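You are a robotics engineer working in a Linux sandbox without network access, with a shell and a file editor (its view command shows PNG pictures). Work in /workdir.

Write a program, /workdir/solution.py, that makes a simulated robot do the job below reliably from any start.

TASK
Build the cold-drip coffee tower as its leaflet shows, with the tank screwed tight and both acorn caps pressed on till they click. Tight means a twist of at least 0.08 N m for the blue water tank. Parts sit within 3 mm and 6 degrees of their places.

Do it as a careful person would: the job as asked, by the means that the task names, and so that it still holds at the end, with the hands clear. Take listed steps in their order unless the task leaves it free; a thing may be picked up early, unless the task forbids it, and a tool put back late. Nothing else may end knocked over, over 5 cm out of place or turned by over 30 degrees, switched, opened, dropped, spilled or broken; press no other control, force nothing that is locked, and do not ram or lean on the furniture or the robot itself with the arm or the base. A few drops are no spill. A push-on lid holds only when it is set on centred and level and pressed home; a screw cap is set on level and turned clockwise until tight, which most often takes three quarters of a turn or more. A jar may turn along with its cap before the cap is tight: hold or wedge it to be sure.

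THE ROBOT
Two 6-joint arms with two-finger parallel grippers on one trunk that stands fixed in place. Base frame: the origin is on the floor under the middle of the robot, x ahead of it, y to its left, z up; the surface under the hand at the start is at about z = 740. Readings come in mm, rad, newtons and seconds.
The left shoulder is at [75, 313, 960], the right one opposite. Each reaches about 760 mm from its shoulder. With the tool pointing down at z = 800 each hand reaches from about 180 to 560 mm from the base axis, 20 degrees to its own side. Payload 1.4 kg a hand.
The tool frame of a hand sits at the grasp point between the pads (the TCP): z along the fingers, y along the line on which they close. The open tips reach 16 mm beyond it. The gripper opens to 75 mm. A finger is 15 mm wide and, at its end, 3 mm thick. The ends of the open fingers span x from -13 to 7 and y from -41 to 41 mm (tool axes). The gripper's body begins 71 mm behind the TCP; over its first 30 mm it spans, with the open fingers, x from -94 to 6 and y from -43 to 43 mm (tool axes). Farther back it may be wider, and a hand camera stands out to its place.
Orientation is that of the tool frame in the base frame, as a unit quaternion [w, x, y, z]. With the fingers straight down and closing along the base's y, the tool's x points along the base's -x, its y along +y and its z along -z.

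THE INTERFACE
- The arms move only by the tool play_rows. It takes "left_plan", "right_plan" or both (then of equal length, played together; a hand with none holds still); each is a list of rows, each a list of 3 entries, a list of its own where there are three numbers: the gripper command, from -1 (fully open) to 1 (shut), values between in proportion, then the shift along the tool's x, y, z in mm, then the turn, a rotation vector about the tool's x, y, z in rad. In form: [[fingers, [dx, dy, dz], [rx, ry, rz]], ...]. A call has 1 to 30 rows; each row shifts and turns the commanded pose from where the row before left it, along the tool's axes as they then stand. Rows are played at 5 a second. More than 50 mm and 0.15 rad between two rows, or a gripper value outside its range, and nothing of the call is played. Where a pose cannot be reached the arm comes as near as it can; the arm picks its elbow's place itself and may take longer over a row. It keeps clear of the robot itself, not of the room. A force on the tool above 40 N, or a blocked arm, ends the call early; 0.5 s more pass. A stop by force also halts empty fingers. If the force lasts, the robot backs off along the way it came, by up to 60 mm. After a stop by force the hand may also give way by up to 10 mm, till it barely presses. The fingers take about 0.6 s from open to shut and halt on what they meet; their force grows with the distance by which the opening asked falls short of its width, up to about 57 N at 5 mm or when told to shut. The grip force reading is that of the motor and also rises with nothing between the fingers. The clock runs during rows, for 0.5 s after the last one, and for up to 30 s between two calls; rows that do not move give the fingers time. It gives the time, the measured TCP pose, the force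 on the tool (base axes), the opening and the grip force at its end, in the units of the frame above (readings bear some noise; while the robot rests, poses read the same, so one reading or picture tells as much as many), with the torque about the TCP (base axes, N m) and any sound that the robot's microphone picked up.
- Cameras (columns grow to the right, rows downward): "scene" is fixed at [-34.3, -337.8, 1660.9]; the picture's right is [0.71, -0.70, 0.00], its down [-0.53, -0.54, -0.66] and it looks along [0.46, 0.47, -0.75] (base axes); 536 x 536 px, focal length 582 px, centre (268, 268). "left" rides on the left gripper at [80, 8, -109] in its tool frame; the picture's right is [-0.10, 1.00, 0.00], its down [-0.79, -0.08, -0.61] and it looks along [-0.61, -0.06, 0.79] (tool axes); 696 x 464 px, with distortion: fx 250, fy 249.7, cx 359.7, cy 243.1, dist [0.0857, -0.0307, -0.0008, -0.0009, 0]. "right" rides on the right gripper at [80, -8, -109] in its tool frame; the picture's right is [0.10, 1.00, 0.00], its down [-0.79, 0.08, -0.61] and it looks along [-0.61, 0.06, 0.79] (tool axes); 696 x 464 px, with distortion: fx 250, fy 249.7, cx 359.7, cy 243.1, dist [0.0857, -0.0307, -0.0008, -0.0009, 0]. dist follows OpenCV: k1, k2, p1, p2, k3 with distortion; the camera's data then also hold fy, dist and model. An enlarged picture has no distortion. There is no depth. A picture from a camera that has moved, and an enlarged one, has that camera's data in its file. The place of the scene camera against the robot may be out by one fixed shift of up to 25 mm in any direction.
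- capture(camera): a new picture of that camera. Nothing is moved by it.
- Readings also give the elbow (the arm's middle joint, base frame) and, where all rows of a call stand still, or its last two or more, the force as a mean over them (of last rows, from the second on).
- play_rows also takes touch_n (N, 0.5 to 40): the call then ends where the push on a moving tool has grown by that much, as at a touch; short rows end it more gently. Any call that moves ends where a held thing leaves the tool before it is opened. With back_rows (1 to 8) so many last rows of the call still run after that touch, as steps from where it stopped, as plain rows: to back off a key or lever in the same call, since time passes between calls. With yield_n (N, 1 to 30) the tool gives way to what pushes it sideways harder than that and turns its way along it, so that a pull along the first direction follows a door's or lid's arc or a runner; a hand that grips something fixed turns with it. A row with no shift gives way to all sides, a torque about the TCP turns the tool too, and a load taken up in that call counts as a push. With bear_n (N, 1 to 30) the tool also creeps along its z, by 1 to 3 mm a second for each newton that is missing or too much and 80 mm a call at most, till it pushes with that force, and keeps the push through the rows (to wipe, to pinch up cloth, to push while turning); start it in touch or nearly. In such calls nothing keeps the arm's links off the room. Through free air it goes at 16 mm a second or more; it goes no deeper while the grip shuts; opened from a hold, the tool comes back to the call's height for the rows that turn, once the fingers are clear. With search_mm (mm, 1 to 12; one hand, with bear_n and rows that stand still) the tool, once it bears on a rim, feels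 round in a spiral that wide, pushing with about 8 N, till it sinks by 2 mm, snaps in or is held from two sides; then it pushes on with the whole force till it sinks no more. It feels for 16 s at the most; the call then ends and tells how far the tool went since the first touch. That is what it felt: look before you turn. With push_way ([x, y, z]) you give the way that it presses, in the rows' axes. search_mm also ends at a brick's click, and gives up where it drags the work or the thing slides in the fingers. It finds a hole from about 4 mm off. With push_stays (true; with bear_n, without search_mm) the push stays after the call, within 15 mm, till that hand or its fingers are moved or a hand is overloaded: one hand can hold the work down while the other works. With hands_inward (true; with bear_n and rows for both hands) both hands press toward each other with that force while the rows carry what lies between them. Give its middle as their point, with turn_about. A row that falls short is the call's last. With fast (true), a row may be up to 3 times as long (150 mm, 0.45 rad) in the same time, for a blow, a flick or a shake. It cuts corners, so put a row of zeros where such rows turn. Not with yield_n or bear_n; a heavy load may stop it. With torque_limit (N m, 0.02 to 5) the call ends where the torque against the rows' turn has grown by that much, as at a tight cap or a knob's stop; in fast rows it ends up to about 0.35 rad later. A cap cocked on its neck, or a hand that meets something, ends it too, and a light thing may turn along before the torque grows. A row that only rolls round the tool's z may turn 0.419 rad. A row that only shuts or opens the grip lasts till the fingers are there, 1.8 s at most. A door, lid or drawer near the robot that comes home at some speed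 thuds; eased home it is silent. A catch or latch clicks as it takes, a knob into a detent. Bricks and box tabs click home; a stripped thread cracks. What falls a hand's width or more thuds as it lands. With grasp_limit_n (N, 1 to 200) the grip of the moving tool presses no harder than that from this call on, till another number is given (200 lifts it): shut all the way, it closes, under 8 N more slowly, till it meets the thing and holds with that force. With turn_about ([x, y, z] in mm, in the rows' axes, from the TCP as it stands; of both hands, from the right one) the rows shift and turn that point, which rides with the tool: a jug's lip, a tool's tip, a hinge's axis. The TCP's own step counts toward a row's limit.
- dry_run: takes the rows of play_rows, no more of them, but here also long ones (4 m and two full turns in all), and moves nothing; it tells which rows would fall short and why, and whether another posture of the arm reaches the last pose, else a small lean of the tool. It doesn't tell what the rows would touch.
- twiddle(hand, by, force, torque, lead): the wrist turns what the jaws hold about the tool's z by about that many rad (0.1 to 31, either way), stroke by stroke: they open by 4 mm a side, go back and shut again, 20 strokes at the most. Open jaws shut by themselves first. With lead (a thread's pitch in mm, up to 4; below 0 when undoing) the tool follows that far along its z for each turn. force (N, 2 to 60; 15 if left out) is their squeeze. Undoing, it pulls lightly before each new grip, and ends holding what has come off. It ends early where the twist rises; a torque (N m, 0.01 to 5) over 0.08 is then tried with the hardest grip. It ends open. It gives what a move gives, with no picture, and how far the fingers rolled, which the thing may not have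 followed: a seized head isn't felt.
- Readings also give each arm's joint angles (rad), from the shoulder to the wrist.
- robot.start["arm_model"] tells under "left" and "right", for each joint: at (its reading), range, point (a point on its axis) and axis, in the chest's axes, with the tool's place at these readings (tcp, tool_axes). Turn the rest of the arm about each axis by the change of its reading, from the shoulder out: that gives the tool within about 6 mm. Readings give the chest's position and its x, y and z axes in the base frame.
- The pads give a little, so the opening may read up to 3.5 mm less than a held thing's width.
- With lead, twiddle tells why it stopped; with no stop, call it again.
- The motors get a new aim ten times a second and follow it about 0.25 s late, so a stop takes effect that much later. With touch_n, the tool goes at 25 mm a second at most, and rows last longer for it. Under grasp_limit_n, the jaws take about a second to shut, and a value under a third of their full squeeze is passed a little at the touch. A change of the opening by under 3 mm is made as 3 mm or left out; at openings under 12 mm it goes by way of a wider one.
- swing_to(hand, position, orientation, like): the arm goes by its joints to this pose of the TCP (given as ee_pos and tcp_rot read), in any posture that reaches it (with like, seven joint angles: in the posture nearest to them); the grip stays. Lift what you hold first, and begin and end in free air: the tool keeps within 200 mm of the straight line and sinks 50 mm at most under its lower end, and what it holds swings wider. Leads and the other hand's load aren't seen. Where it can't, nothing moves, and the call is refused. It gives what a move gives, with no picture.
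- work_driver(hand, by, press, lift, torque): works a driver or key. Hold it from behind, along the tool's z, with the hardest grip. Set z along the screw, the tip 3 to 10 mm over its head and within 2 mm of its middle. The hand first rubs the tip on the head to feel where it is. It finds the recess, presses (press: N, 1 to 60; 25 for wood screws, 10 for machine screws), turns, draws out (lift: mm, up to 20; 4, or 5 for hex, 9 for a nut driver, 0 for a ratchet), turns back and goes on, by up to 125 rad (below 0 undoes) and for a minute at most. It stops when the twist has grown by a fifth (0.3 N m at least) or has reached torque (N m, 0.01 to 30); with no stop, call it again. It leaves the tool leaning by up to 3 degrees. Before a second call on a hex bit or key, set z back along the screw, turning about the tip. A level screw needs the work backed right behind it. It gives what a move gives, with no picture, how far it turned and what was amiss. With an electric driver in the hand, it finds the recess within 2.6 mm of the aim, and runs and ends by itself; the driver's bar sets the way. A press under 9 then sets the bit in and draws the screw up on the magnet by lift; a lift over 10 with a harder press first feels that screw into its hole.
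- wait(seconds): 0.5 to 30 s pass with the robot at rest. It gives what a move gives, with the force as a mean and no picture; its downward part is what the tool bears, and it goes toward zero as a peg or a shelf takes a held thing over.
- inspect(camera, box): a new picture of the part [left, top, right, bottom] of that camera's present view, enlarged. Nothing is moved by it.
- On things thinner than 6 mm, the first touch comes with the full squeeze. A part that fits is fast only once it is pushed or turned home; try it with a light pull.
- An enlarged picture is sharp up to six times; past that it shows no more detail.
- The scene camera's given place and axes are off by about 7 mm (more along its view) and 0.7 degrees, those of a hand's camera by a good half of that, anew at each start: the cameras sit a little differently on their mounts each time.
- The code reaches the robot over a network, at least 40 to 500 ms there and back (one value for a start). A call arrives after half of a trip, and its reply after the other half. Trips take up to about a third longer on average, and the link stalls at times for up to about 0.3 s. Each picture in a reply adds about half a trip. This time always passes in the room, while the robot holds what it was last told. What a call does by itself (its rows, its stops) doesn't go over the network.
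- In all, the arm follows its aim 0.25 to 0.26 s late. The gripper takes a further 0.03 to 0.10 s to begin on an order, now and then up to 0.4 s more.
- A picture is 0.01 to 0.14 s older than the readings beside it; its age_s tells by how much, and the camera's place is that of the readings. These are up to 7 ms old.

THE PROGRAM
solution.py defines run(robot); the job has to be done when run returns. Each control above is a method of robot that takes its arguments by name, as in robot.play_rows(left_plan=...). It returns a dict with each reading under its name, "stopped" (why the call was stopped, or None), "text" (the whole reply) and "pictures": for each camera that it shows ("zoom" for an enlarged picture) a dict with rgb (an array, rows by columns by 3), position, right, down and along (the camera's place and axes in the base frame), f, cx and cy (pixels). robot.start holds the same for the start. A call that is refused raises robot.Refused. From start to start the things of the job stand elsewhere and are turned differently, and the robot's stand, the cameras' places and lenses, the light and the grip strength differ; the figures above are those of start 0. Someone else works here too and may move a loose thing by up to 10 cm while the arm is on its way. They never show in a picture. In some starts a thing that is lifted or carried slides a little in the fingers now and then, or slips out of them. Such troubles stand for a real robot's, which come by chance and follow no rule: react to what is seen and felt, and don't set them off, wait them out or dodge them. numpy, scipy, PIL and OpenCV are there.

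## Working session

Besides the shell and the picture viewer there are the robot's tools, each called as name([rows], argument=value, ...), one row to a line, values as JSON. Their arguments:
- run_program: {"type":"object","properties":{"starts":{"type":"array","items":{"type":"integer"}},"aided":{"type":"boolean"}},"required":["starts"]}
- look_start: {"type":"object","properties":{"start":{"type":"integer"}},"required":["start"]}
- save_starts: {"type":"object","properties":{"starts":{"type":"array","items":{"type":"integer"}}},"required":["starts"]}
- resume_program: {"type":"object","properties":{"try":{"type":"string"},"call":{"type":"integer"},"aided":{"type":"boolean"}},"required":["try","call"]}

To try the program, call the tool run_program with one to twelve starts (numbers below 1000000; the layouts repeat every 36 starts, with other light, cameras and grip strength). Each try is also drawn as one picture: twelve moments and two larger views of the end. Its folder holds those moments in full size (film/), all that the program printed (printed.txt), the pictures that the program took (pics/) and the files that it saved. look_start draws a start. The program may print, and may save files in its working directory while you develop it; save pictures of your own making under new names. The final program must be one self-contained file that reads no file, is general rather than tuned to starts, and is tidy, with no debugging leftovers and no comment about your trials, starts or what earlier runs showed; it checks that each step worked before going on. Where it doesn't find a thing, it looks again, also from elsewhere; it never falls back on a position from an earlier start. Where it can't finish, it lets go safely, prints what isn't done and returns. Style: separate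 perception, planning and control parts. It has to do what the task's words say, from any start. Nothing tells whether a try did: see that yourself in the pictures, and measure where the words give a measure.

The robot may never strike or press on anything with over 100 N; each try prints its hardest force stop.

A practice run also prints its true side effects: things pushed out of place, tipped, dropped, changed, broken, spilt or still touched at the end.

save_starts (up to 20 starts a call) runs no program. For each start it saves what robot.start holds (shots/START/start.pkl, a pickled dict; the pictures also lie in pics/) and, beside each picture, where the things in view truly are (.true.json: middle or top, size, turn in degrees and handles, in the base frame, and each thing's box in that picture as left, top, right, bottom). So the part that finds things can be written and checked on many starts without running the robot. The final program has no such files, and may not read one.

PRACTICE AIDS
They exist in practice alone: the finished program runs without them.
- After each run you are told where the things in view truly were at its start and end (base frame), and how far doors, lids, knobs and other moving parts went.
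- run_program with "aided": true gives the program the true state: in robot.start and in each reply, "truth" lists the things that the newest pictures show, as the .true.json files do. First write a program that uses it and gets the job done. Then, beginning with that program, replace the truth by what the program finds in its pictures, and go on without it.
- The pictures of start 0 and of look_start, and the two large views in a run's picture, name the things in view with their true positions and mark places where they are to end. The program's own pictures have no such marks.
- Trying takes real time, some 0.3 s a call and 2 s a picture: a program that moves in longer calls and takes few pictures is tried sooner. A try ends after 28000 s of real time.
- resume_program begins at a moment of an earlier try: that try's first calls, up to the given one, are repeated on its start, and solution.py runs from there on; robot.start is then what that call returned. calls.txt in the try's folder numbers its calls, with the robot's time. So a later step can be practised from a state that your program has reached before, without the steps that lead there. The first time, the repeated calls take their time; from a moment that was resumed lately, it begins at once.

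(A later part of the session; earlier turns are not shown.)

```bash
cd /workdir; cd dev/toy && cat > tower.py <<'E'
import mujoco, numpy as np, sys, time
def ring(ri,ro,z0,z1,n=16,x=0):
    w=ro*np.tan(np.pi/n); r=(ri+ro)/2
    return ''.join('<geom type="box" size="%g %g %g" pos="%g %g %g" euler="0 0 %g"/>'%((ro-ri)/2e3,w/1e3,(z1-z0)/2e3,(x+r*np.cos(a))/1e3,r*np.sin(a)/1e3,(z0+z1)/2e3,a) for a in np.arange(n)*2*np.pi/n)
def cyl(r,z0,z1): return '<geom type="cylinder" size="%g %g" pos="0 0 %g"/>'%(r/1e3,(z1-z0)/2e3,(z0+z1)/2e3)
def box(x0,x1,y0,y1,z0,z1): return '<geom type="box" size="%g %g %g" pos="%g %g %g"/>'%((x1-x0)/2e3,(y1-y0)/2e3,(z1-z0)/2e3,(x0+x1)/2e3,(y0+y1)/2e3,(z0+z1)/2e3)
def plate(L,W,z0,z1,holes):
    s='';x=-L/2
    for c,r,sq in holes:
        h=r if sq else r+2
        s+=box(x,c-h,-W/2,W/2,z0,z1)+box(c-h,c+h,h,W/2,z0,z1)+box(c-h,c+h,-W/2,-h,z0,z1)+('' if sq else ring(r,r+3,z0,z1,12 if r<10 else 16,c)); x=c+h
    return s+box(x,L/2,-W/2,W/2,z0,z1)
def build(seed,opt,flags,solimp='0.95 0.99 0.001',solref='0.005 1',tower=True):
    g=np.random.default_rng(seed); B=[]
    def body(n,x,z,geo,yaw=None,y=0): B.append('<body name="%s" pos="%g %g %g" euler="0 0 %g"><freejoint/>%s</body>'%(n,x/1e3+g.uniform(-1,1)*1.5e-4,y/1e3+g.uniform(-1,1)*1.5e-4,z/1e3,g.uniform(0,7) if yaw is None else yaw,geo))
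    y=0 if tower==1 else 300
    if tower:
      body('base',0,0,box(-90,90,-50,50,0,10)+plate(180,100,10,26,[(-64,5.6,0),(0,28.3,0),(64,5.6,0)]),0,y)
      body('cork',0,10,cyl(27.4,0,9),y=y); body('carafe',0,19,cyl(27,0,4)+ring(24.4,27.2,4,45)+ring(18.2,21,45,60),y=y); body('funnel',0,71,ring(5,17,0,8)+ring(15,23,8,20),y=y)
      for e in (-1,1):
        body('lo%d'%e,64*e,12,cyl(5,0,14)+cyl(9,14,98)+cyl(5,98,122),y=y); body('up%d'%e,64*e,120,ring(5.6,9,0,16,12)+cyl(9,16,86)+cyl(5,86,105)+cyl(8.4,96.3,114),y=y)
      body('rs',0,110,plate(160,58,0,10,[(-64,5.6,0),(0,24.8,0),(64,5.6,0)]),0,y); body('collar',0,113,ring(21.5,23.6,0,7)+ring(21.5,28,7,15),y=y)
      body('cup',0,104,cyl(20.5,0,4)+ring(18,20.5,4,24)+ring(18,26,24,27)+ring(23.1,26,27,60),y=y); body('filter',0,108,cyl(17.3,0,3)+cyl(2.5,3,50),y=y); body('dish',0,158,ring(6,22.2,0,6)+ring(22,26,6,15),y=y)
      body('ss',0,206,plate(160,48,0,10,[(-64,5.6,0),(0,9.5,1),(64,5.6,0)]),0,y)
    z=216 if tower==1 else 40
    if tower!=1: body('block',0,0,plate(160,55,0,40,[(0,9.5,1)]),0)
    B.append('<body name="valve" pos="0 0 %g"><freejoint/>%s<body name="tank" pos="0 0 .04" euler="0 0 %g"><joint axis="0 0 1" frictionloss=".005" armature="1e-5"/>%s</body></body>'%((z-31)/1e3,cyl(3,0,11)+box(-8.9,8.9,-8.9,8.9,11,31)+cyl(14,31,33)+ring(9.5,14,33,46,12),g.uniform(0,7),cyl(27,10,14)+ring(25.2,28,10,60)))
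    J=''.join('<joint type="slide" axis="%s" name="s%d" damping="30"/>'%(a,i) for i,a in enumerate(('1 0 0','0 1 0','0 0 1')))+'<joint axis="0 0 1" name="s3" damping="1" armature=".005"/>'
    F=''.join('<body euler="0 -.6 0" gravcomp="1"><joint name="f%d" type="slide" axis="0 %d 0" damping="20" armature=".1"/><geom type="box" size=".007 .0015 .02" pos="0 %g .018" friction="1.2 .02 .001" condim="4" contype="0" mass=".03"/><geom type="box" size=".014 .0015 .012" pos=".007 %g .025" friction="1.2 .02 .001" condim="4" contype="0" mass=".03"/></body>'%(k,s,s*.0015,s*.0015) for k,s in enumerate((1,-1)))
    B.append('<body name="hand" pos="0 0 %g" gravcomp="1">%s<inertial pos="0 0 0" mass="1" diaginertia=".003 .003 .003"/>%s</body>'%((z+49)/1e3,J,F))
    A=''.join('<position joint="s%d" kp="%g"/>'%(i,k) for i,k in enumerate((300,300,400,10)))+'<position joint="f0" kp="20000" kv="200" forcerange="-30 30"/>'
    return mujoco.MjModel.from_xml_string(f'<mujoco><compiler angle="radian"/><size memory="300M"/><option {opt}><flag {flags}/></option><default><geom solimp="{solimp}" solref="{solref}" friction=".6 .005 .0001"/></default><worldbody><geom type="plane" size="2 2 .1"/>{"".join(B)}</worldbody><equality><joint joint1="f0" joint2="f1" solref=".005 1" solimp=".95 .99 .001"/></equality><actuator>{A}</actuator></mujoco>')
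def trial(seed,n,**k):
    m=build(seed,**k); d=mujoco.MjData(m); g=np.random.default_rng(seed); d.qpos[-2:]=d.ctrl[4]=.033; its=[]; t=time.time(); tank=m.body('tank').id; vmax=0
    def go(c,T):
        nonlocal vmax
        a=d.ctrl.copy(); N=int(T/m.opt.timestep)
        for i in range(N):
            d.ctrl[:]=a+(c-a)*min(1,1.5*i/N); mujoco.mj_step(m,d); its.append(d.solver_niter[:max(d.nisland,1)].max()); vmax=max(vmax,np.abs(d.cvel[1:,3:]).max())
    go(d.ctrl.copy(),.3); rest=(d.ncon,np.mean(its[-30:])); vmax=0
    for i in range(n):
        go(np.r_[0,0,0,0,.025],.3); c=np.r_[g.uniform(-3,3,3)/1e3,-g.uniform(0,.2),.025]; go(c,.2); go(np.r_[c[:4],.033],.2); go(np.r_[0,0,0,0,.033],.1)
        if vmax>.6: break
    print(seed,'rest ncon %d it %.1f'%rest,'max it',max(its),'p99 %.0f'%np.percentile(its,99),'vmax %.2f'%vmax,'cycles',i+1,'ms/step %.1f'%(1e3*(time.time()-t)/len(its)),flush=True)
if __name__=='__main__':
    for it in (100,20):
        print('iterations',it)
        for seed in range(2): trial(seed,4,opt='timestep=".002" integrator="implicitfast" cone="elliptic" impratio="10" iterations="%d"'%it,flags='island="disable" multiccd="enable"')
E
timeout 550 python3 tower.py 2>&1 | head -20
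```

```text
iterations 100
0 rest ncon 1574 it 1.0 max it 19 p99 12 vmax 0.07 cycles 4 ms/step 2.8
1 rest ncon 1610 it 1.0 max it 16 p99 12 vmax 0.08 cycles 4 ms/step 3.4
iterations 20
0 rest ncon 1574 it 1.0 max it 19 p99 12 vmax 0.07 cycles 4 ms/step 3.8
1 rest ncon 1610 it 1.0 max it 16 p99 12 vmax 0.08 cycles 4 ms/step 5.0
```

```bash
cd /workdir/dev/toy && cat > scan.py <<'E'
from tower import *
V=[('impratio="10" iterations="8"','0.95 0.99 0.001'),('impratio="10" iterations="20" ls_iterations="5"','0.95 0.99 0.001'),('impratio="10" iterations="30"','0.99 0.999 0.001'),('impratio="100" iterations="50"','0.999 0.9999 0.001'),('impratio="10" solver="CG" iterations="100"','0.95 0.99 0.001'),('impratio="10" tolerance="1e-4"','0.99 0.999 0.001')]
for o,imp in V[int(sys.argv[1])::2]:
    for tower in (0,2,1):
        print(o,imp,'tower',tower,end=' : '); trial(0,6,opt='timestep=".002" integrator="implicitfast" cone="elliptic" '+o,flags='island="disable" multiccd="enable"',solimp=imp,tower=tower)
E
(timeout 560 python3 scan.py 0 > s0.txt 2>&1 & timeout 560 python3 scan.py 1 > s1.txt 2>&1; wait); cat s0.txt s1.txt | cut -c1-190 | head -30
```

```text
impratio="10" iterations="8" 0.95 0.99 0.001 tower 0 : 0 rest ncon 36 it 1.0 max it 8 p99 7 vmax 0.07 cycles 6 ms/step 0.1
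WARNING: Nan, Inf or huge value in QACC at DOF 30. The simulation is unstable. Time = 0.0220.

impratio="10" iterations="8" 0.95 0.99 0.001 tower 2 : 0 rest ncon 1569 it 6.4 max it 8 p99 8 vmax 726041.15 cycles 1 ms/step 8.7
WARNING: Nan, Inf or huge value in QACC at DOF 24. The simulation is unstable. Time = 0.0280.

impratio="10" iterations="8" 0.95 0.99 0.001 tower 1 : 0 rest ncon 1544 it 6.9 max it 8 p99 8 vmax 20647.58 cycles 1 ms/step 6.1
impratio="10" iterations="30" 0.99 0.999 0.001 tower 0 : 0 rest ncon 36 it 1.0 max it 15 p99 10 vmax 0.07 cycles 6 ms/step 0.1
impratio="10" iterations="30" 0.99 0.999 0.001 tower 2 : 0 rest ncon 1107 it 2.0 max it 28 p99 13 vmax 0.07 cycles 6 ms/step 3.6
impratio="10" iterations="30" 0.99 0.999 0.001 tower 1 : 0 rest ncon 1572 it 1.3 max it 30 p99 23 vmax 0.30 cycles 6 ms/step 5.8
impratio="10" solver="CG" iterations="100" 0.95 0.99 0.001 tower 0 : 0 rest ncon 36 it 27.6 max it 100 p99 100 vmax 0.08 cycles 6 ms/step 0.5
WARNING: Nan, Inf or huge value in QACC at DOF 21. The simulation is unstable. Time = 0.0900.

WARNING: Nan, Inf or huge value in QVEL at DOF 27. The simulation is unstable. Time = 0.0300.

WARNING: Nan, Inf or huge value in QACC at DOF 17. The simulation is unstable. Time = 0.0240.

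WARNING: Nan, Inf or huge value in QVEL at DOF 41. The simulation is unstable. Time = 0.0200.

WARNING: Nan, Inf or huge value in QACC at DOF 8. The simulation is unstable. Time = 0.0180.

WARNING: Nan, Inf or huge value in QVEL at DOF 51. The simulation is unstable. Time = 0.0200.

WARNING: Nan, Inf or huge value in QACC at DOF 36. The simulation is unstable. Time = 0.0320.

WARNING: Nan, Inf or huge value in QVEL at DOF 9. The simulation is unstable. Time = 0.0320.

impratio="10" solver="CG" iterations="100" 0.95 0.99 0.001 tower 2 : 0 rest ncon 869 it 90.1 max it 100 p99 100 vmax 83934.44 cycles 1 ms/step 13.4
WARNING: Nan, Inf or huge value in QACC at DOF 84. The simulation is unstable. Time = 0.0200.
```

```bash
cd /workdir/dev/toy && grep -v -E '^$|WARN' s1.txt | cut -c1-190 | head -12
```

```text
impratio="10" iterations="20" ls_iterations="5" 0.95 0.99 0.001 tower 0 : 0 rest ncon 36 it 1.0 max it 20 p99 20 vmax 4860799.87 cycles 1 ms/step 0.2
impratio="10" iterations="20" ls_iterations="5" 0.95 0.99 0.001 tower 2 : 0 rest ncon 91 it 9.7 max it 20 p99 20 vmax 21953.35 cycles 1 ms/step 6.3
impratio="10" iterations="20" ls_iterations="5" 0.95 0.99 0.001 tower 1 : 0 rest ncon 0 it 8.2 max it 20 p99 20 vmax 891511.53 cycles 1 ms/step 5.7
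impratio="100" iterations="50" 0.999 0.9999 0.001 tower 0 : 0 rest ncon 36 it 1.0 max it 33 p99 18 vmax 0.14 cycles 6 ms/step 0.1
impratio="100" iterations="50" 0.999 0.9999 0.001 tower 2 : 0 rest ncon 45 it 18.9 max it 50 p99 50 vmax 24.37 cycles 1 ms/step 6.9
impratio="100" iterations="50" 0.999 0.9999 0.001 tower 1 : 0 rest ncon 665 it 23.1 max it 50 p99 50 vmax 108.98 cycles 1 ms/step 17.1
impratio="10" tolerance="1e-4" 0.99 0.999 0.001 tower 0 : 0 rest ncon 36 it 1.0 max it 17 p99 12 vmax 0.19 cycles 6 ms/step 0.1
impratio="10" tolerance="1e-4" 0.99 0.999 0.001 tower 2 : 0 rest ncon 803 it 22.6 max it 47 p99 38 vmax 0.44 cycles 6 ms/step 36.9
impratio="10" tolerance="1e-4" 0.99 0.999 0.001 tower 1 : 0 rest ncon 836 it 24.3 max it 45 p99 37 vmax 0.70 cycles 1 ms/step 35.4
```

```bash
cd /workdir && tail -32 runs/048_start11/solution.py | cut -c1-230 | grep -A32 '^def run'; for r in runs/048_*; do echo $r $(grep -c CYCLE $r/out.txt) $(tail -1 $r/out.txt | cut -c1-120); done
```

```text
def run(robot):
    B = begin(robot)
    def do(*names):
        for step in STEPS:
            if step[0] in names: DEV['step'] = step; print('STEP', step); B.accomplish(step)
    try:
        B.survey(); checkpoint(B, 'survey')
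        do('two-pin post', 'round-hole shelf', 'socket post', 'square-hole shelf', 'valve'); on_valve(B, 'bare')
        do('acorn cap'); on_valve(B, 'caps')
        def screw(arm, tank, step):
            middle = shifted(B.tool_for(arm, tank, step, 0), -B.scene.seat(*step)[0][:3, 3]); foot = inverse(middle)[:3, 3]
            tool = pose(tank.position) @ middle; arm.bear(3, foot, tool)
            for _ in range(2): tool = arm.turn(-10 * DEG, foot, tool)
            arm.ease(); checkpoint(B, 'tank'); harsh(B, arm, 22, 75, 'tank'); arm.jaws = -1.0
        B.screw_tight = screw; do('tank')
    except Exception: fail(); checkpoint(B, 'end')
runs/048_start0 0 CHECKPOINT end call 608 t 808.3 cpu 61 rss 228 16:44
runs/048_start11 0 CHECKPOINT end call 689 t 1020.2 cpu 62 rss 228 16:47
runs/048_start13 0 CHECKPOINT end call 595 t 879.2 cpu 74 rss 228 16:46
runs/048_start14 0 CHECKPOINT end call 588 t 788.0 cpu 78 rss 228 16:38
runs/048_start17 0 CHECKPOINT end call 679 t 1063.6 cpu 70 rss 228 16:48
runs/048_start4 0 CHECKPOINT end call 537 t 647.8 cpu 60 rss 228 16:39
runs/048_start47 0 CHECKPOINT end call 431 t 559.1 cpu 51 rss 222 16:37
runs/048_start53 0 CHECKPOINT end call 697 t 1007.6 cpu 70 rss 222 16:48
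runs/048_start6 0 CHECKPOINT end call 438 t 575.4 cpu 51 rss 221 16:36
runs/048_start7 0 CHECKPOINT end call 454 t 625.1 cpu 51 rss 221 16:38
```

```bash
cd /workdir && ls && wc -l src/*
```

```text
build.py
dev
mont.py
pics
runs
shots
solution.py
src
src_w8
start0
tmp
   163 src/10_geometry.py
   211 src/20_shapes.py
   112 src/30_kit.py
   158 src/40_perception.py
   178 src/41_fit.py
   146 src/42_calibration.py
    56 src/43_finder.py
   185 src/44_scene.py
   211 src/50_planning.py
   164 src/60_control.py
   454 src/70_job.py
  2038 total
```

```bash
cd /workdir && cat src/70_job.py | head -620
```

```text
# ======================================================================================
# The job
# ======================================================================================

# Tool poses (x, y, z, then tilt, heading and roll in degrees) from which the cameras cover the table.
SURVEY = {
    "left": [(300, 330, 980, 10, 60, 10), (380, 270, 940, 0, 20, 0), (330, 190, 1030, 25, 15, -25),
             (370, 70, 950, 5, -35, 0), (480, 140, 960, 15, 25, 20), (430, 200, 1060, 35, -50, -30),
             (480, 330, 950, 15, -40, -20), (470, 460, 960, 20, 50, -10), (330, 380, 1040, 15, -15, 15),
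             (360, 500, 950, 5, 5, 0)],
    "right": [(340, -260, 950, 5, 15, 0), (480, -230, 960, 20, 10, -15), (400, -200, 1060, 35, 65, 30),
              (500, -150, 960, 25, 60, 20), (360, -10, 1000, 15, 50, 15), (450, 20, 970, 25, 10, 0),
              (470, -60, 960, 20, -10, -20), (380, -110, 940, 0, -15, 0), (300, -120, 970, 10, -25, -15),
              (330, -260, 1040, 20, 5, 15)],
}
WHOLE_VIEW, NEAR_VIEW = [0, 0, 696, 464], [165, 0, 555, 260]
PUSH_STEP, HARDEST_PUSH = 3, 30
FIRM_TWIST = 0.14  # N m over the free run; the task asks for 0.08, the rest covers the reading's doubt
MOST_STROKES, MOST_TRIES = 30, 5


def survey_poses(hand):
    return [tool_pose(row[:3], *np.multiply(row[3:], DEG)) for row in SURVEY[hand]]


class Builder:
    def __init__(self, robot):
        self.hands = {name: Hand(name, robot.start) for name in HANDS}
        self.sounds = set()
        self.arms = {name: Arm(robot, hand, list(self.hands.values()), self.sounds) for name, hand in self.hands.items()}
        self.scene = Scene(self.hands)
        self.eyes = Eyes(robot, self.scene)
        self.to_do, self.doubted = list(STEPS), set()
        self.taken_at = {}  # for each thing, its pose when it was picked up
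        self.left_by = {}  # for each step, the hand that put its part in, and the tool's pose about the part's foot

    def other(self, arm):
        return self.arms[OTHER[arm.hand.name]]

    def rest_joints(self, arm):
        return arm.hand.joints_for(tool_pose((290, 420 * SIDE[arm.hand.name], 1020), 15 * DEG, 0))[0]

    def travel(self, arm, joints):
        """Takes an arm to a posture through free air."""
        arm.regain_step()
        route = Planner(self.scene, arm.hand).path(joints)
        if route is None:
            raise Setback(f"no free way for the {arm.hand.name} arm")
        arm.follow(route, Arm.BRISK)
        arm.hand.deviation = np.zeros(6)

    def go(self, arm, joints):
        """Takes an arm to a posture once the other one is out of its way."""
        self.rest(self.other(arm))
        self.travel(arm, joints)

    def rest(self, arm):
        if travel(arm.hand.joints - self.rest_joints(arm)) > 40:
            self.travel(arm, self.rest_joints(arm))

    def survey(self):
        """Calibrates both arms and finds the kit."""
        wide, near = [], []
        self.arms["right"].follow([self.rest_joints(self.arms["right"])], Arm.BRISK)
        for name, arm in self.arms.items():
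            for tool in survey_poses(name):
                arm.follow([solve_joints(name, tool)[0]], Arm.BRISK)
                posture = copy.copy(arm.hand)
                wide.append(self.eyes.view(posture, WHOLE_VIEW))
                near.append(self.eyes.view(posture, NEAR_VIEW))
            locate_camera(arm.hand, wide[-len(SURVEY[name]):])
        self.scene.add_leaflet(Calibration(list(self.hands.values()), wide).solve())
        self.scene.take_stock(near)
        self.persist(self.scene.add_holders)

    def sweep(self, shift):
        """Views of the table from those poses of the survey, shifted, that the arms can take."""
        views = []
        for name, arm in self.arms.items():
            for tool in survey_poses(name) if not self.scene.held_by(arm.hand) else []:
                joints, room = arm.hand.joints_for(shifted(tool, shift))
                if room > Planner.LEAST_ROOM and Planner(self.scene, arm.hand, [self.other(arm).hand]).is_roomy(joints):
                    arm.jaws = -1.0
                    self.go(arm, joints)
                    views.append(self.eyes.view(copy.copy(arm.hand), NEAR_VIEW))
                    self.scene.place_camera(views[-1])
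        return views

    def seek(self):
        """Looks from new places till nothing of the kit is missing."""
        for shift, rigour in (((-15, 25, -10), 1.0), ((20, -30, -25), 0.55)):
            if self.scene.missing():
                self.scene.take_stock(self.sweep(shift), rigour)
        if self.scene.missing():
            raise Setback(f"not found: {', '.join(self.scene.missing())}")
        if BASE not in self.scene.tower:
            self.scene.found_tower()

    def hold(self, arm, thing, doubt):
        """Notes that a thing rides with a hand, and by how much (mm) it may have slid between the jaws."""
        spread = (doubt, 0.4, doubt, 0.4 * doubt, 2 * doubt, 0.6 * doubt)
        thing.settle(thing.pose, spread, arm.hand, arm.hand.pose @ pose(PINCH))

    def check_standing(self, arm, thing, doubt=2.0):
        self.scene.stand(thing, thing.pose, doubt)
        fit = self.eyes.look([arm.hand], apply(thing.pose, thing.shape.skin), [[thing]])
        if fit.support(thing) < 0.5:
            raise Lost(thing)

    def pick(self, arm, thing, tool):
        part = PARTS[thing.name]
        grip = inverse(thing.pose) @ tool
        arm.jaws = 1 - 2 * open_width(thing) / FULL_OPENING
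        self.go(arm, arm.hand.joints_for(backed_off(tool))[0])
        self.check_standing(arm, thing)
        arm.steer(thing.pose @ grip, PINCH, 1.2, 1.0)
        arm.shut(part.squeeze)
        self.check_grip(arm, thing)
        local = inverse(arm.hand.pose) @ thing.pose
        thing.settle(arm.hand.pose @ shifted(local, (0, -apply(local, apply(grip, PINCH))[1], 0)), np.zeros(6))
        self.hold(arm, thing, 2.0)
        self.taken_at[thing] = thing.pose
        arm.slide(shifted(arm.hand.pose, LIFT * UP))
        self.check_held(arm, thing)

    def check_grip(self, arm, thing):
        if not arm.grips(PARTS[thing.name].width):
            raise Lost(thing)

    def check_held(self, arm, thing):
        self.check_grip(arm, thing)
        self.hold(arm, thing, 2.0)
        fit = self.eyes.look([arm.hand], apply(thing.pose, thing.shape.skin), [[thing]])
        if fit.support(thing) < 0.35:
            raise Setback(f"the {thing.name} isn't seen in the hand")

    def look_at_tower(self, arm, thing, step, doubt=1.0):
        """Measures the tower and the part for a step with both cameras; gives the part's way to its seat."""
        self.scene.straighten()
        if thing.parent is arm.hand:
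            self.check_grip(arm, thing)
            self.hold(arm, thing, doubt)
        points = np.vstack([apply(frame, thing.shape.skin) for frame in (thing.pose, self.scene.seat(*step)[0])])
        tower = [part for part in self.scene.tower.values() if part is not thing and part.name not in BURIED]
        fit = self.eyes.look([arm.hand, self.other(arm).hand], points, [tower, [thing]])
        if fit.support(*tower) < 0.3:
            raise Lost(self.scene.tower[BASE])
        if fit.support(thing) < 0.35:
            raise Lost(thing)
        return self.scene.seat(*step)[0][:3, 3] - thing.position

    def watch(self, arm, thing, step, seated):
        """Brings the other hand's camera to where it sees a part's seat from the side, clear of the seated tool."""
        helper, part, (seat, host) = self.other(arm), PARTS[thing.name], self.scene.seat(*step)
        mouth = apply(seat, circle(min(thing.shape.radius, 25), part.depth + 3, 8)[:, :3])
        screens = arm.hand.solids() + [(body.shape, body.pose) for body in self.scene.things if body not in (thing, host)]
        planner = Planner(self.scene, helper.hand)
        swings = np.arange(-60, 61, 30) * DEG if thing.name == "tank" else [0]
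        for tool in [backed_off(seated), *(turned(seated, swing * UP, seat[:3, 3]) for swing in swings)]:
            planner.avoid(arm.hand.at(arm.hand.joints_for(tool)[0]))
        joints = planner.watch_post(mouth, screens, (arm.hand.pose @ arm.hand.mount)[:3, 3])
        if joints is None:
            raise Setback("no place to watch from")
        helper.jaws = -1.0
        self.travel(helper, joints)

    def tool_for(self, arm, thing, step, height):
        """The tool's pose that has a held thing upright at a height over its seat."""
        seat, period = self.scene.seat(*step)[0], PARTS[thing.name].period
        yaw = yaw_of(upright(thing.pose))
        if period:
            yaw += wrapped(yaw_of(seat) - yaw, period)
        return pose(seat[:3, 3] + height * UP, yaw * UP) @ inverse(thing.pose) @ arm.hand.pose

    def station(self, step):
        part = PARTS[step[0]]
        return Station(self.scene.seat(*step)[0], part.depth + HOVER, part.period, True)

    def put_back(self, arm, thing):
        """Returns a held thing to where it was taken from."""
        tool = self.taken_at[thing] @ inverse(thing.pose) @ arm.hand.pose
        self.go(arm, arm.hand.joints_for(shifted(tool, LIFT * UP))[0])
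        arm.lower(tool, apply(inverse(arm.hand.pose), thing.position), self.taken_at[thing][2, 3] + HOVER)
        self.scene.stand(thing, self.taken_at[thing])
        self.let_go(arm, thing)

    def carry(self, arm, thing, station):
        """Brings a held thing over a station."""
        grip = inverse(thing.pose) @ arm.hand.pose
        tool = Planner(self.scene, arm.hand, [thing, self.other(arm).hand]).best_turn(thing, grip, station)[1]
        if tool is None:
            self.put_back(arm, thing)
            raise Setback(f"the {thing.name} can't be put in as it was held")
        rise = station.frame[2, 3] + station.rise - (tool @ inverse(grip))[2, 3]
        self.go(arm, arm.hand.joints_for(shifted(tool, rise * UP))[0])

    def set_down(self, arm, thing, station):
        """Stands a held thing on the table."""
        self.carry(arm, thing, station)
        self.check_held(arm, thing)
        frame = pose(station.frame[:3, 3], upright(thing.pose)[:3, :3])
        tool = frame @ inverse(thing.pose) @ arm.hand.pose
        arm.steer(shifted(tool, 5 * UP), PINCH, 3, 2)
        arm.slide(shifted(tool, -4 * UP), Arm.CREEP)
        self.scene.stand(thing, frame)
        self.let_go(arm, thing)

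    def lower(self, arm, thing, step, height):
        """Lowers a held thing to a height over its seat; gives the way that it is then seen to have left."""
        mouth = self.scene.seat(*step)[0][2, 3] + PARTS[thing.name].entry
        arm.lower(self.tool_for(arm, thing, step, height), apply(inverse(arm.hand.pose), thing.position), mouth)
        return self.look_at_tower(arm, thing, step)

    def insert(self, arm, thing, step):
        """Lowers a held thing into its seat, checking on it just over the mouth, just inside it and at the end."""
        part = PARTS[thing.name]
        self.look_at_tower(arm, thing, step, 2.0)
        arm.slide(self.tool_for(arm, thing, step, part.depth + 13))
        for _ in range(6):
            end = drop_height(thing.name, inverse(thing.pose) @ arm.hand.pose) + part.proud + 0.7
            way = self.lower(arm, thing, step, part.entry + 7)
            if -way[2] > part.entry + 4 and norm(way[:2]) > 1:
                self.lower(arm, thing, step, part.entry + 3)
            way = self.lower(arm, thing, step, max(part.entry - 5, end))
            if end + 1 < -way[2] < part.entry - 2:
                way = self.lower(arm, thing, step, end)
            if -way[2] < end + 1.6 and norm(way[:2]) < 8:
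                return
            arm.slide(shifted(arm.hand.pose, max(part.entry + 9 + way[2], 0) * UP))
            self.look_at_tower(arm, thing, step, 2.0)
        raise Setback(f"the {thing.name} doesn't go in")

    def press_home(self, arm, cap):
        """Pushes a held cap down, ever harder, till it clicks."""
        tool, foot = arm.hand.pose, apply(inverse(arm.hand.pose), cap.position)
        for _ in range(HARDEST_PUSH // PUSH_STEP):
            if not self.sounds & CLICKS:
                arm.bear(PUSH_STEP, foot, tool)
        arm.ease()

    def stroke(self, arm, tool, foot, span, near_seat, idle_twists):
        """Turns the held tank clockwise about its foot, noting the twists of its free run; tells whether it got firm."""
        idle = np.median(idle_twists[-20:] or [0.1])
        count = int(span / ((5 if near_seat else 15) * DEG)) + 1
        twists, firm = [idle], False
        arm.bear(PUSH_STEP * (1 + near_seat), foot, tool)
        while len(twists) <= count and not firm:
            tool = arm.turn(-span / count, foot, tool)
            twists.append(arm.twist())
            firm = min(twists[-2:]) > idle + FIRM_TWIST or twists[-1] > idle + 2 * FIRM_TWIST
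        arm.ease()
        idle_twists += [] if firm else twists[1:]
        return firm

    def screw_tight(self, arm, tank, step):
        """Turns the tank on, stroke by stroke, till it is seen down on its seat and holds against the twist."""
        planner = Planner(self.scene, arm.hand, [tank])
        first, last = planner.swing(tank, 1), planner.swing(tank, -1)
        grip = self.left_by[step][1]
        angle, height, idle_twists = 0.0, tank.position[2] - self.scene.seat(*step)[0][2, 3], []
        for _ in range(MOST_STROKES):
            tool = pose(tank.position, angle * UP) @ grip
            firm = self.stroke(arm, tool, inverse(grip)[:3, 3], angle - last, height < 1.0, idle_twists)
            arm.open(FULL_OPENING)
            height = -self.look_at_tower(arm, tank, step)[2]
            if firm and height < 0.6:
                return
            arm.trace([pose(tank.position, swing * UP) @ grip for swing in np.linspace(last, first, 20)], Arm.BRISK)
            angle = first
            arm.steer(pose(tank.position, angle * UP) @ grip, PINCH, 1.2, 2.0)
            arm.shut(PARTS[tank.name].squeeze)
            self.check_grip(arm, tank)
        raise Setback("the tank doesn't get tight")

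    def let_go(self, arm, thing):
        if arm.jaws > 0.99:
            arm.ease()
            arm.shut(3)
            arm.open(open_width(thing))
        arm.rise()
        arm.slide(backed_off(arm.hand.pose))

    def fasten(self, arm, thing, step):
        """Fastens a part that is held in its seat, if it needs that, and lets go of it."""
        if thing.name == "acorn cap":
            self.press_home(arm, thing)
        if thing.name == "tank":
            self.screw_tight(arm, thing, step)
        self.let_go(arm, thing)

    def check_seated(self, arm, thing, step):
        """Checks that a part sits in its seat; one that stands too high counts as loose again."""
        height = -self.look_at_tower(arm, thing, step)[2]
        if height > PARTS[thing.name].proud + 2:
            self.scene.stand(self.scene.tower.pop(step), thing.pose)
            raise Setback(f"the {thing.name} isn't down in its seat")
        if thing.name == "acorn cap" and height > 0.5 and not self.sounds & CLICKS:
            raise Setback("the acorn cap hasn't clicked")

    def draw(self, arm, shelf, pull):
        """Draws a shelf along its tray by its middle hole."""
        tool = Planner(self.scene, arm.hand, [shelf]).hook(shelf, pull)
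        if tool is None:
            raise Setback(f"the {shelf.name} is out of reach")
        grip = inverse(shelf.pose) @ tool
        arm.jaws = -1.0
        self.go(arm, arm.hand.joints_for(shifted(tool, 35 * UP))[0])
        self.check_standing(arm, shelf)
        arm.shut(10)
        arm.steer(shifted(shelf.pose @ grip, 14 * UP), PINCH, 1.5, 3)
        arm.steer(shelf.pose @ grip, PINCH, 3, 1.5, tries=4)
        arm.slide(shifted(shelf.pose @ grip, pull))
        self.scene.stand(shelf, shifted(shelf.pose, pull))
        arm.slide(shifted(arm.hand.pose, 45 * UP))
        arm.open(FULL_OPENING)
        self.check_standing(arm, shelf, 6)

    def relay(self, thing, step):
        """Brings a thing to where the left hand can take it."""
        name, end = step
        if name == "square-hole shelf" and thing.position[2] > TABLE_Z + 6:
            near_end = min(apply(self.scene.tray, [(0, 63, 12), (0, -63, 12)]), key=lambda end: end[0])
            if norm(near_end - thing.position) > 30:
                return self.draw(self.arms["left"], thing, (near_end - thing.position) * LEVEL)
        if name.endswith("post"):
            if end < 0:
                raise Setback(f"the {name} is out of reach")
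            self.build((name, -end))
            post = self.scene.tower.pop((name, -end))
            return self.scene.stand(post, post.pose)
        for arm in reversed(self.arms.values()):
            planner = Planner(self.scene, arm.hand, [thing, self.other(arm).hand])
            for station in planner.free_spots(thing)[:40] if planner.best_grip(thing) is not None else []:
                tool = planner.best_grip(thing, station)
                if tool is not None:
                    self.pick(arm, thing, tool)
                    return self.set_down(arm, thing, station)
        raise Setback(f"the {name} is out of reach")

    def fetch(self, step):
        """Takes the part for a step into a hand that can put it in, unless one has it already."""
        for arm in self.arms.values():
            for thing in self.scene.held_by(arm.hand):
                return arm, thing
        for _ in range(3):
            things = sorted(self.scene.loose(step[0]), key=lambda thing: norm(thing.position - SHOULDER["left"]))
            for arm, thing in itertools.product(self.arms.values(), things):
                tool = Planner(self.scene, arm.hand, [thing, self.other(arm).hand]).best_grip(thing, self.station(step))
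                if tool is not None:
                    self.pick(arm, thing, tool)
                    return arm, thing
            self.relay(things[0], step)
        raise Setback(f"the {step[0]} is out of reach")

    def put_in(self, step):
        """Brings the part for a step into its seat, and keeps hold of it."""
        arm, thing = self.fetch(step)
        self.carry(arm, thing, self.station(step))
        self.watch(arm, thing, step, self.tool_for(arm, thing, step, 0))
        self.insert(arm, thing, step)
        self.left_by[step] = arm.hand.name, shifted(self.tool_for(arm, thing, step, 0), -self.scene.seat(*step)[0][:3, 3])
        self.scene.tower[step] = thing
        self.scene.straighten()
        self.fasten(arm, thing, step)

    def come_back(self, step):
        """Looks afresh at a part that is in the tower already, and takes hold of it if it has to be fastened."""
        name, grip = self.left_by[step]
        arm, thing = self.arms[name], self.scene.tower[step]
        arm.jaws = 1 - 2 * open_width(thing) / FULL_OPENING
        self.go(arm, arm.hand.joints_for(backed_off(shifted(grip, thing.position)))[0])
        self.watch(arm, thing, step, shifted(grip, thing.position))
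        self.look_at_tower(arm, thing, step)
        if PARTS[thing.name].proud:
            arm.steer(shifted(grip, thing.position), PINCH, 1.2, 1.0)
            arm.shut(PARTS[thing.name].squeeze)
            self.check_grip(arm, thing)
            self.fasten(arm, thing, step)

    def build(self, step):
        self.sounds -= CLICKS
        if step in self.scene.tower:
            self.come_back(step)
        else:
            self.put_in(step)
        self.check_seated(self.arms[self.left_by[step][0]], self.scene.tower[step], step)

    def get_clear(self, arm):
        """Draws a hand back into free air: upward with what it still holds, else open and backward."""
        arm.call("wait", seconds=1)
        for thing in self.scene.held_by(arm.hand):
            if not arm.grips(PARTS[thing.name].width):
                self.scene.forget(thing)
        away = shifted(arm.hand.pose, LIFT * UP)
        if not self.scene.held_by(arm.hand):
            arm.open(min(arm.hand.opening + 2 * JAW_GAP * (arm.jaws > 0.99), FULL_OPENING))
            away = backed_off(arm.hand.pose)
        if not Planner(self.scene, arm.hand).is_roomy(arm.hand.joints):
            tools = [blend(arm.hand.pose, away, share) for share in (1, 0.7, 0.4)]
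            arm.slide(next((tool for tool in tools if arm.hand.joints_for(tool)[1] > 0.02), arm.hand.pose))

    def recover(self, setback):
        """Gives up what isn't where it was taken to be, a part of the tower at the second time; gets the hands clear."""
        if isinstance(setback, Lost) and not isinstance(setback.thing.parent, Hand):
            if setback.thing in self.doubted or setback.thing not in self.scene.tower.values():
                self.scene.forget(setback.thing)
            self.doubted.add(setback.thing)
        for arm in self.arms.values():
            self.get_clear(arm)

    def persist(self, action):
        """Does something once the whole kit is found, and tries again after setbacks."""
        trouble, self.doubted = None, set()
        for _ in range(MOST_TRIES):
            try:
                if trouble:
                    print(f"Trying again: {trouble}.")
                    self.recover(trouble)
                self.seek()
                return action()
            except Setback as setback:
                trouble = setback
        raise trouble

    def assemble(self):
        """Takes the leaflet's steps in turn; if a cap is heard to come off, the caps are pressed home again."""
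        for _ in range(2 * len(STEPS)):
            if not self.to_do:
                return
            self.persist(lambda: self.build(self.to_do[0]))
            self.to_do[:1] = [step for step in self.scene.tower if step[0] == "acorn cap" and POP in self.sounds]
            self.sounds.clear()

    def withdraw(self):
        """Empties both hands and parks them."""
        for arm in self.arms.values():
            self.get_clear(arm)
            for thing in self.scene.held_by(arm.hand):
                self.put_back(arm, thing)
        for arm in reversed(self.arms.values()):
            self.rest(arm)


def run(robot):
    builder = Builder(robot)
    for stages in ((builder.survey, builder.assemble), (builder.withdraw,)):
        try:
            for stage in stages:
                stage()
        except Exception as trouble:
            print(f"Stopped: {trouble}.")
    print(f"Not done: {', '.join(name for name, _ in builder.to_do)}." if builder.to_do else "The tower is built.")
```

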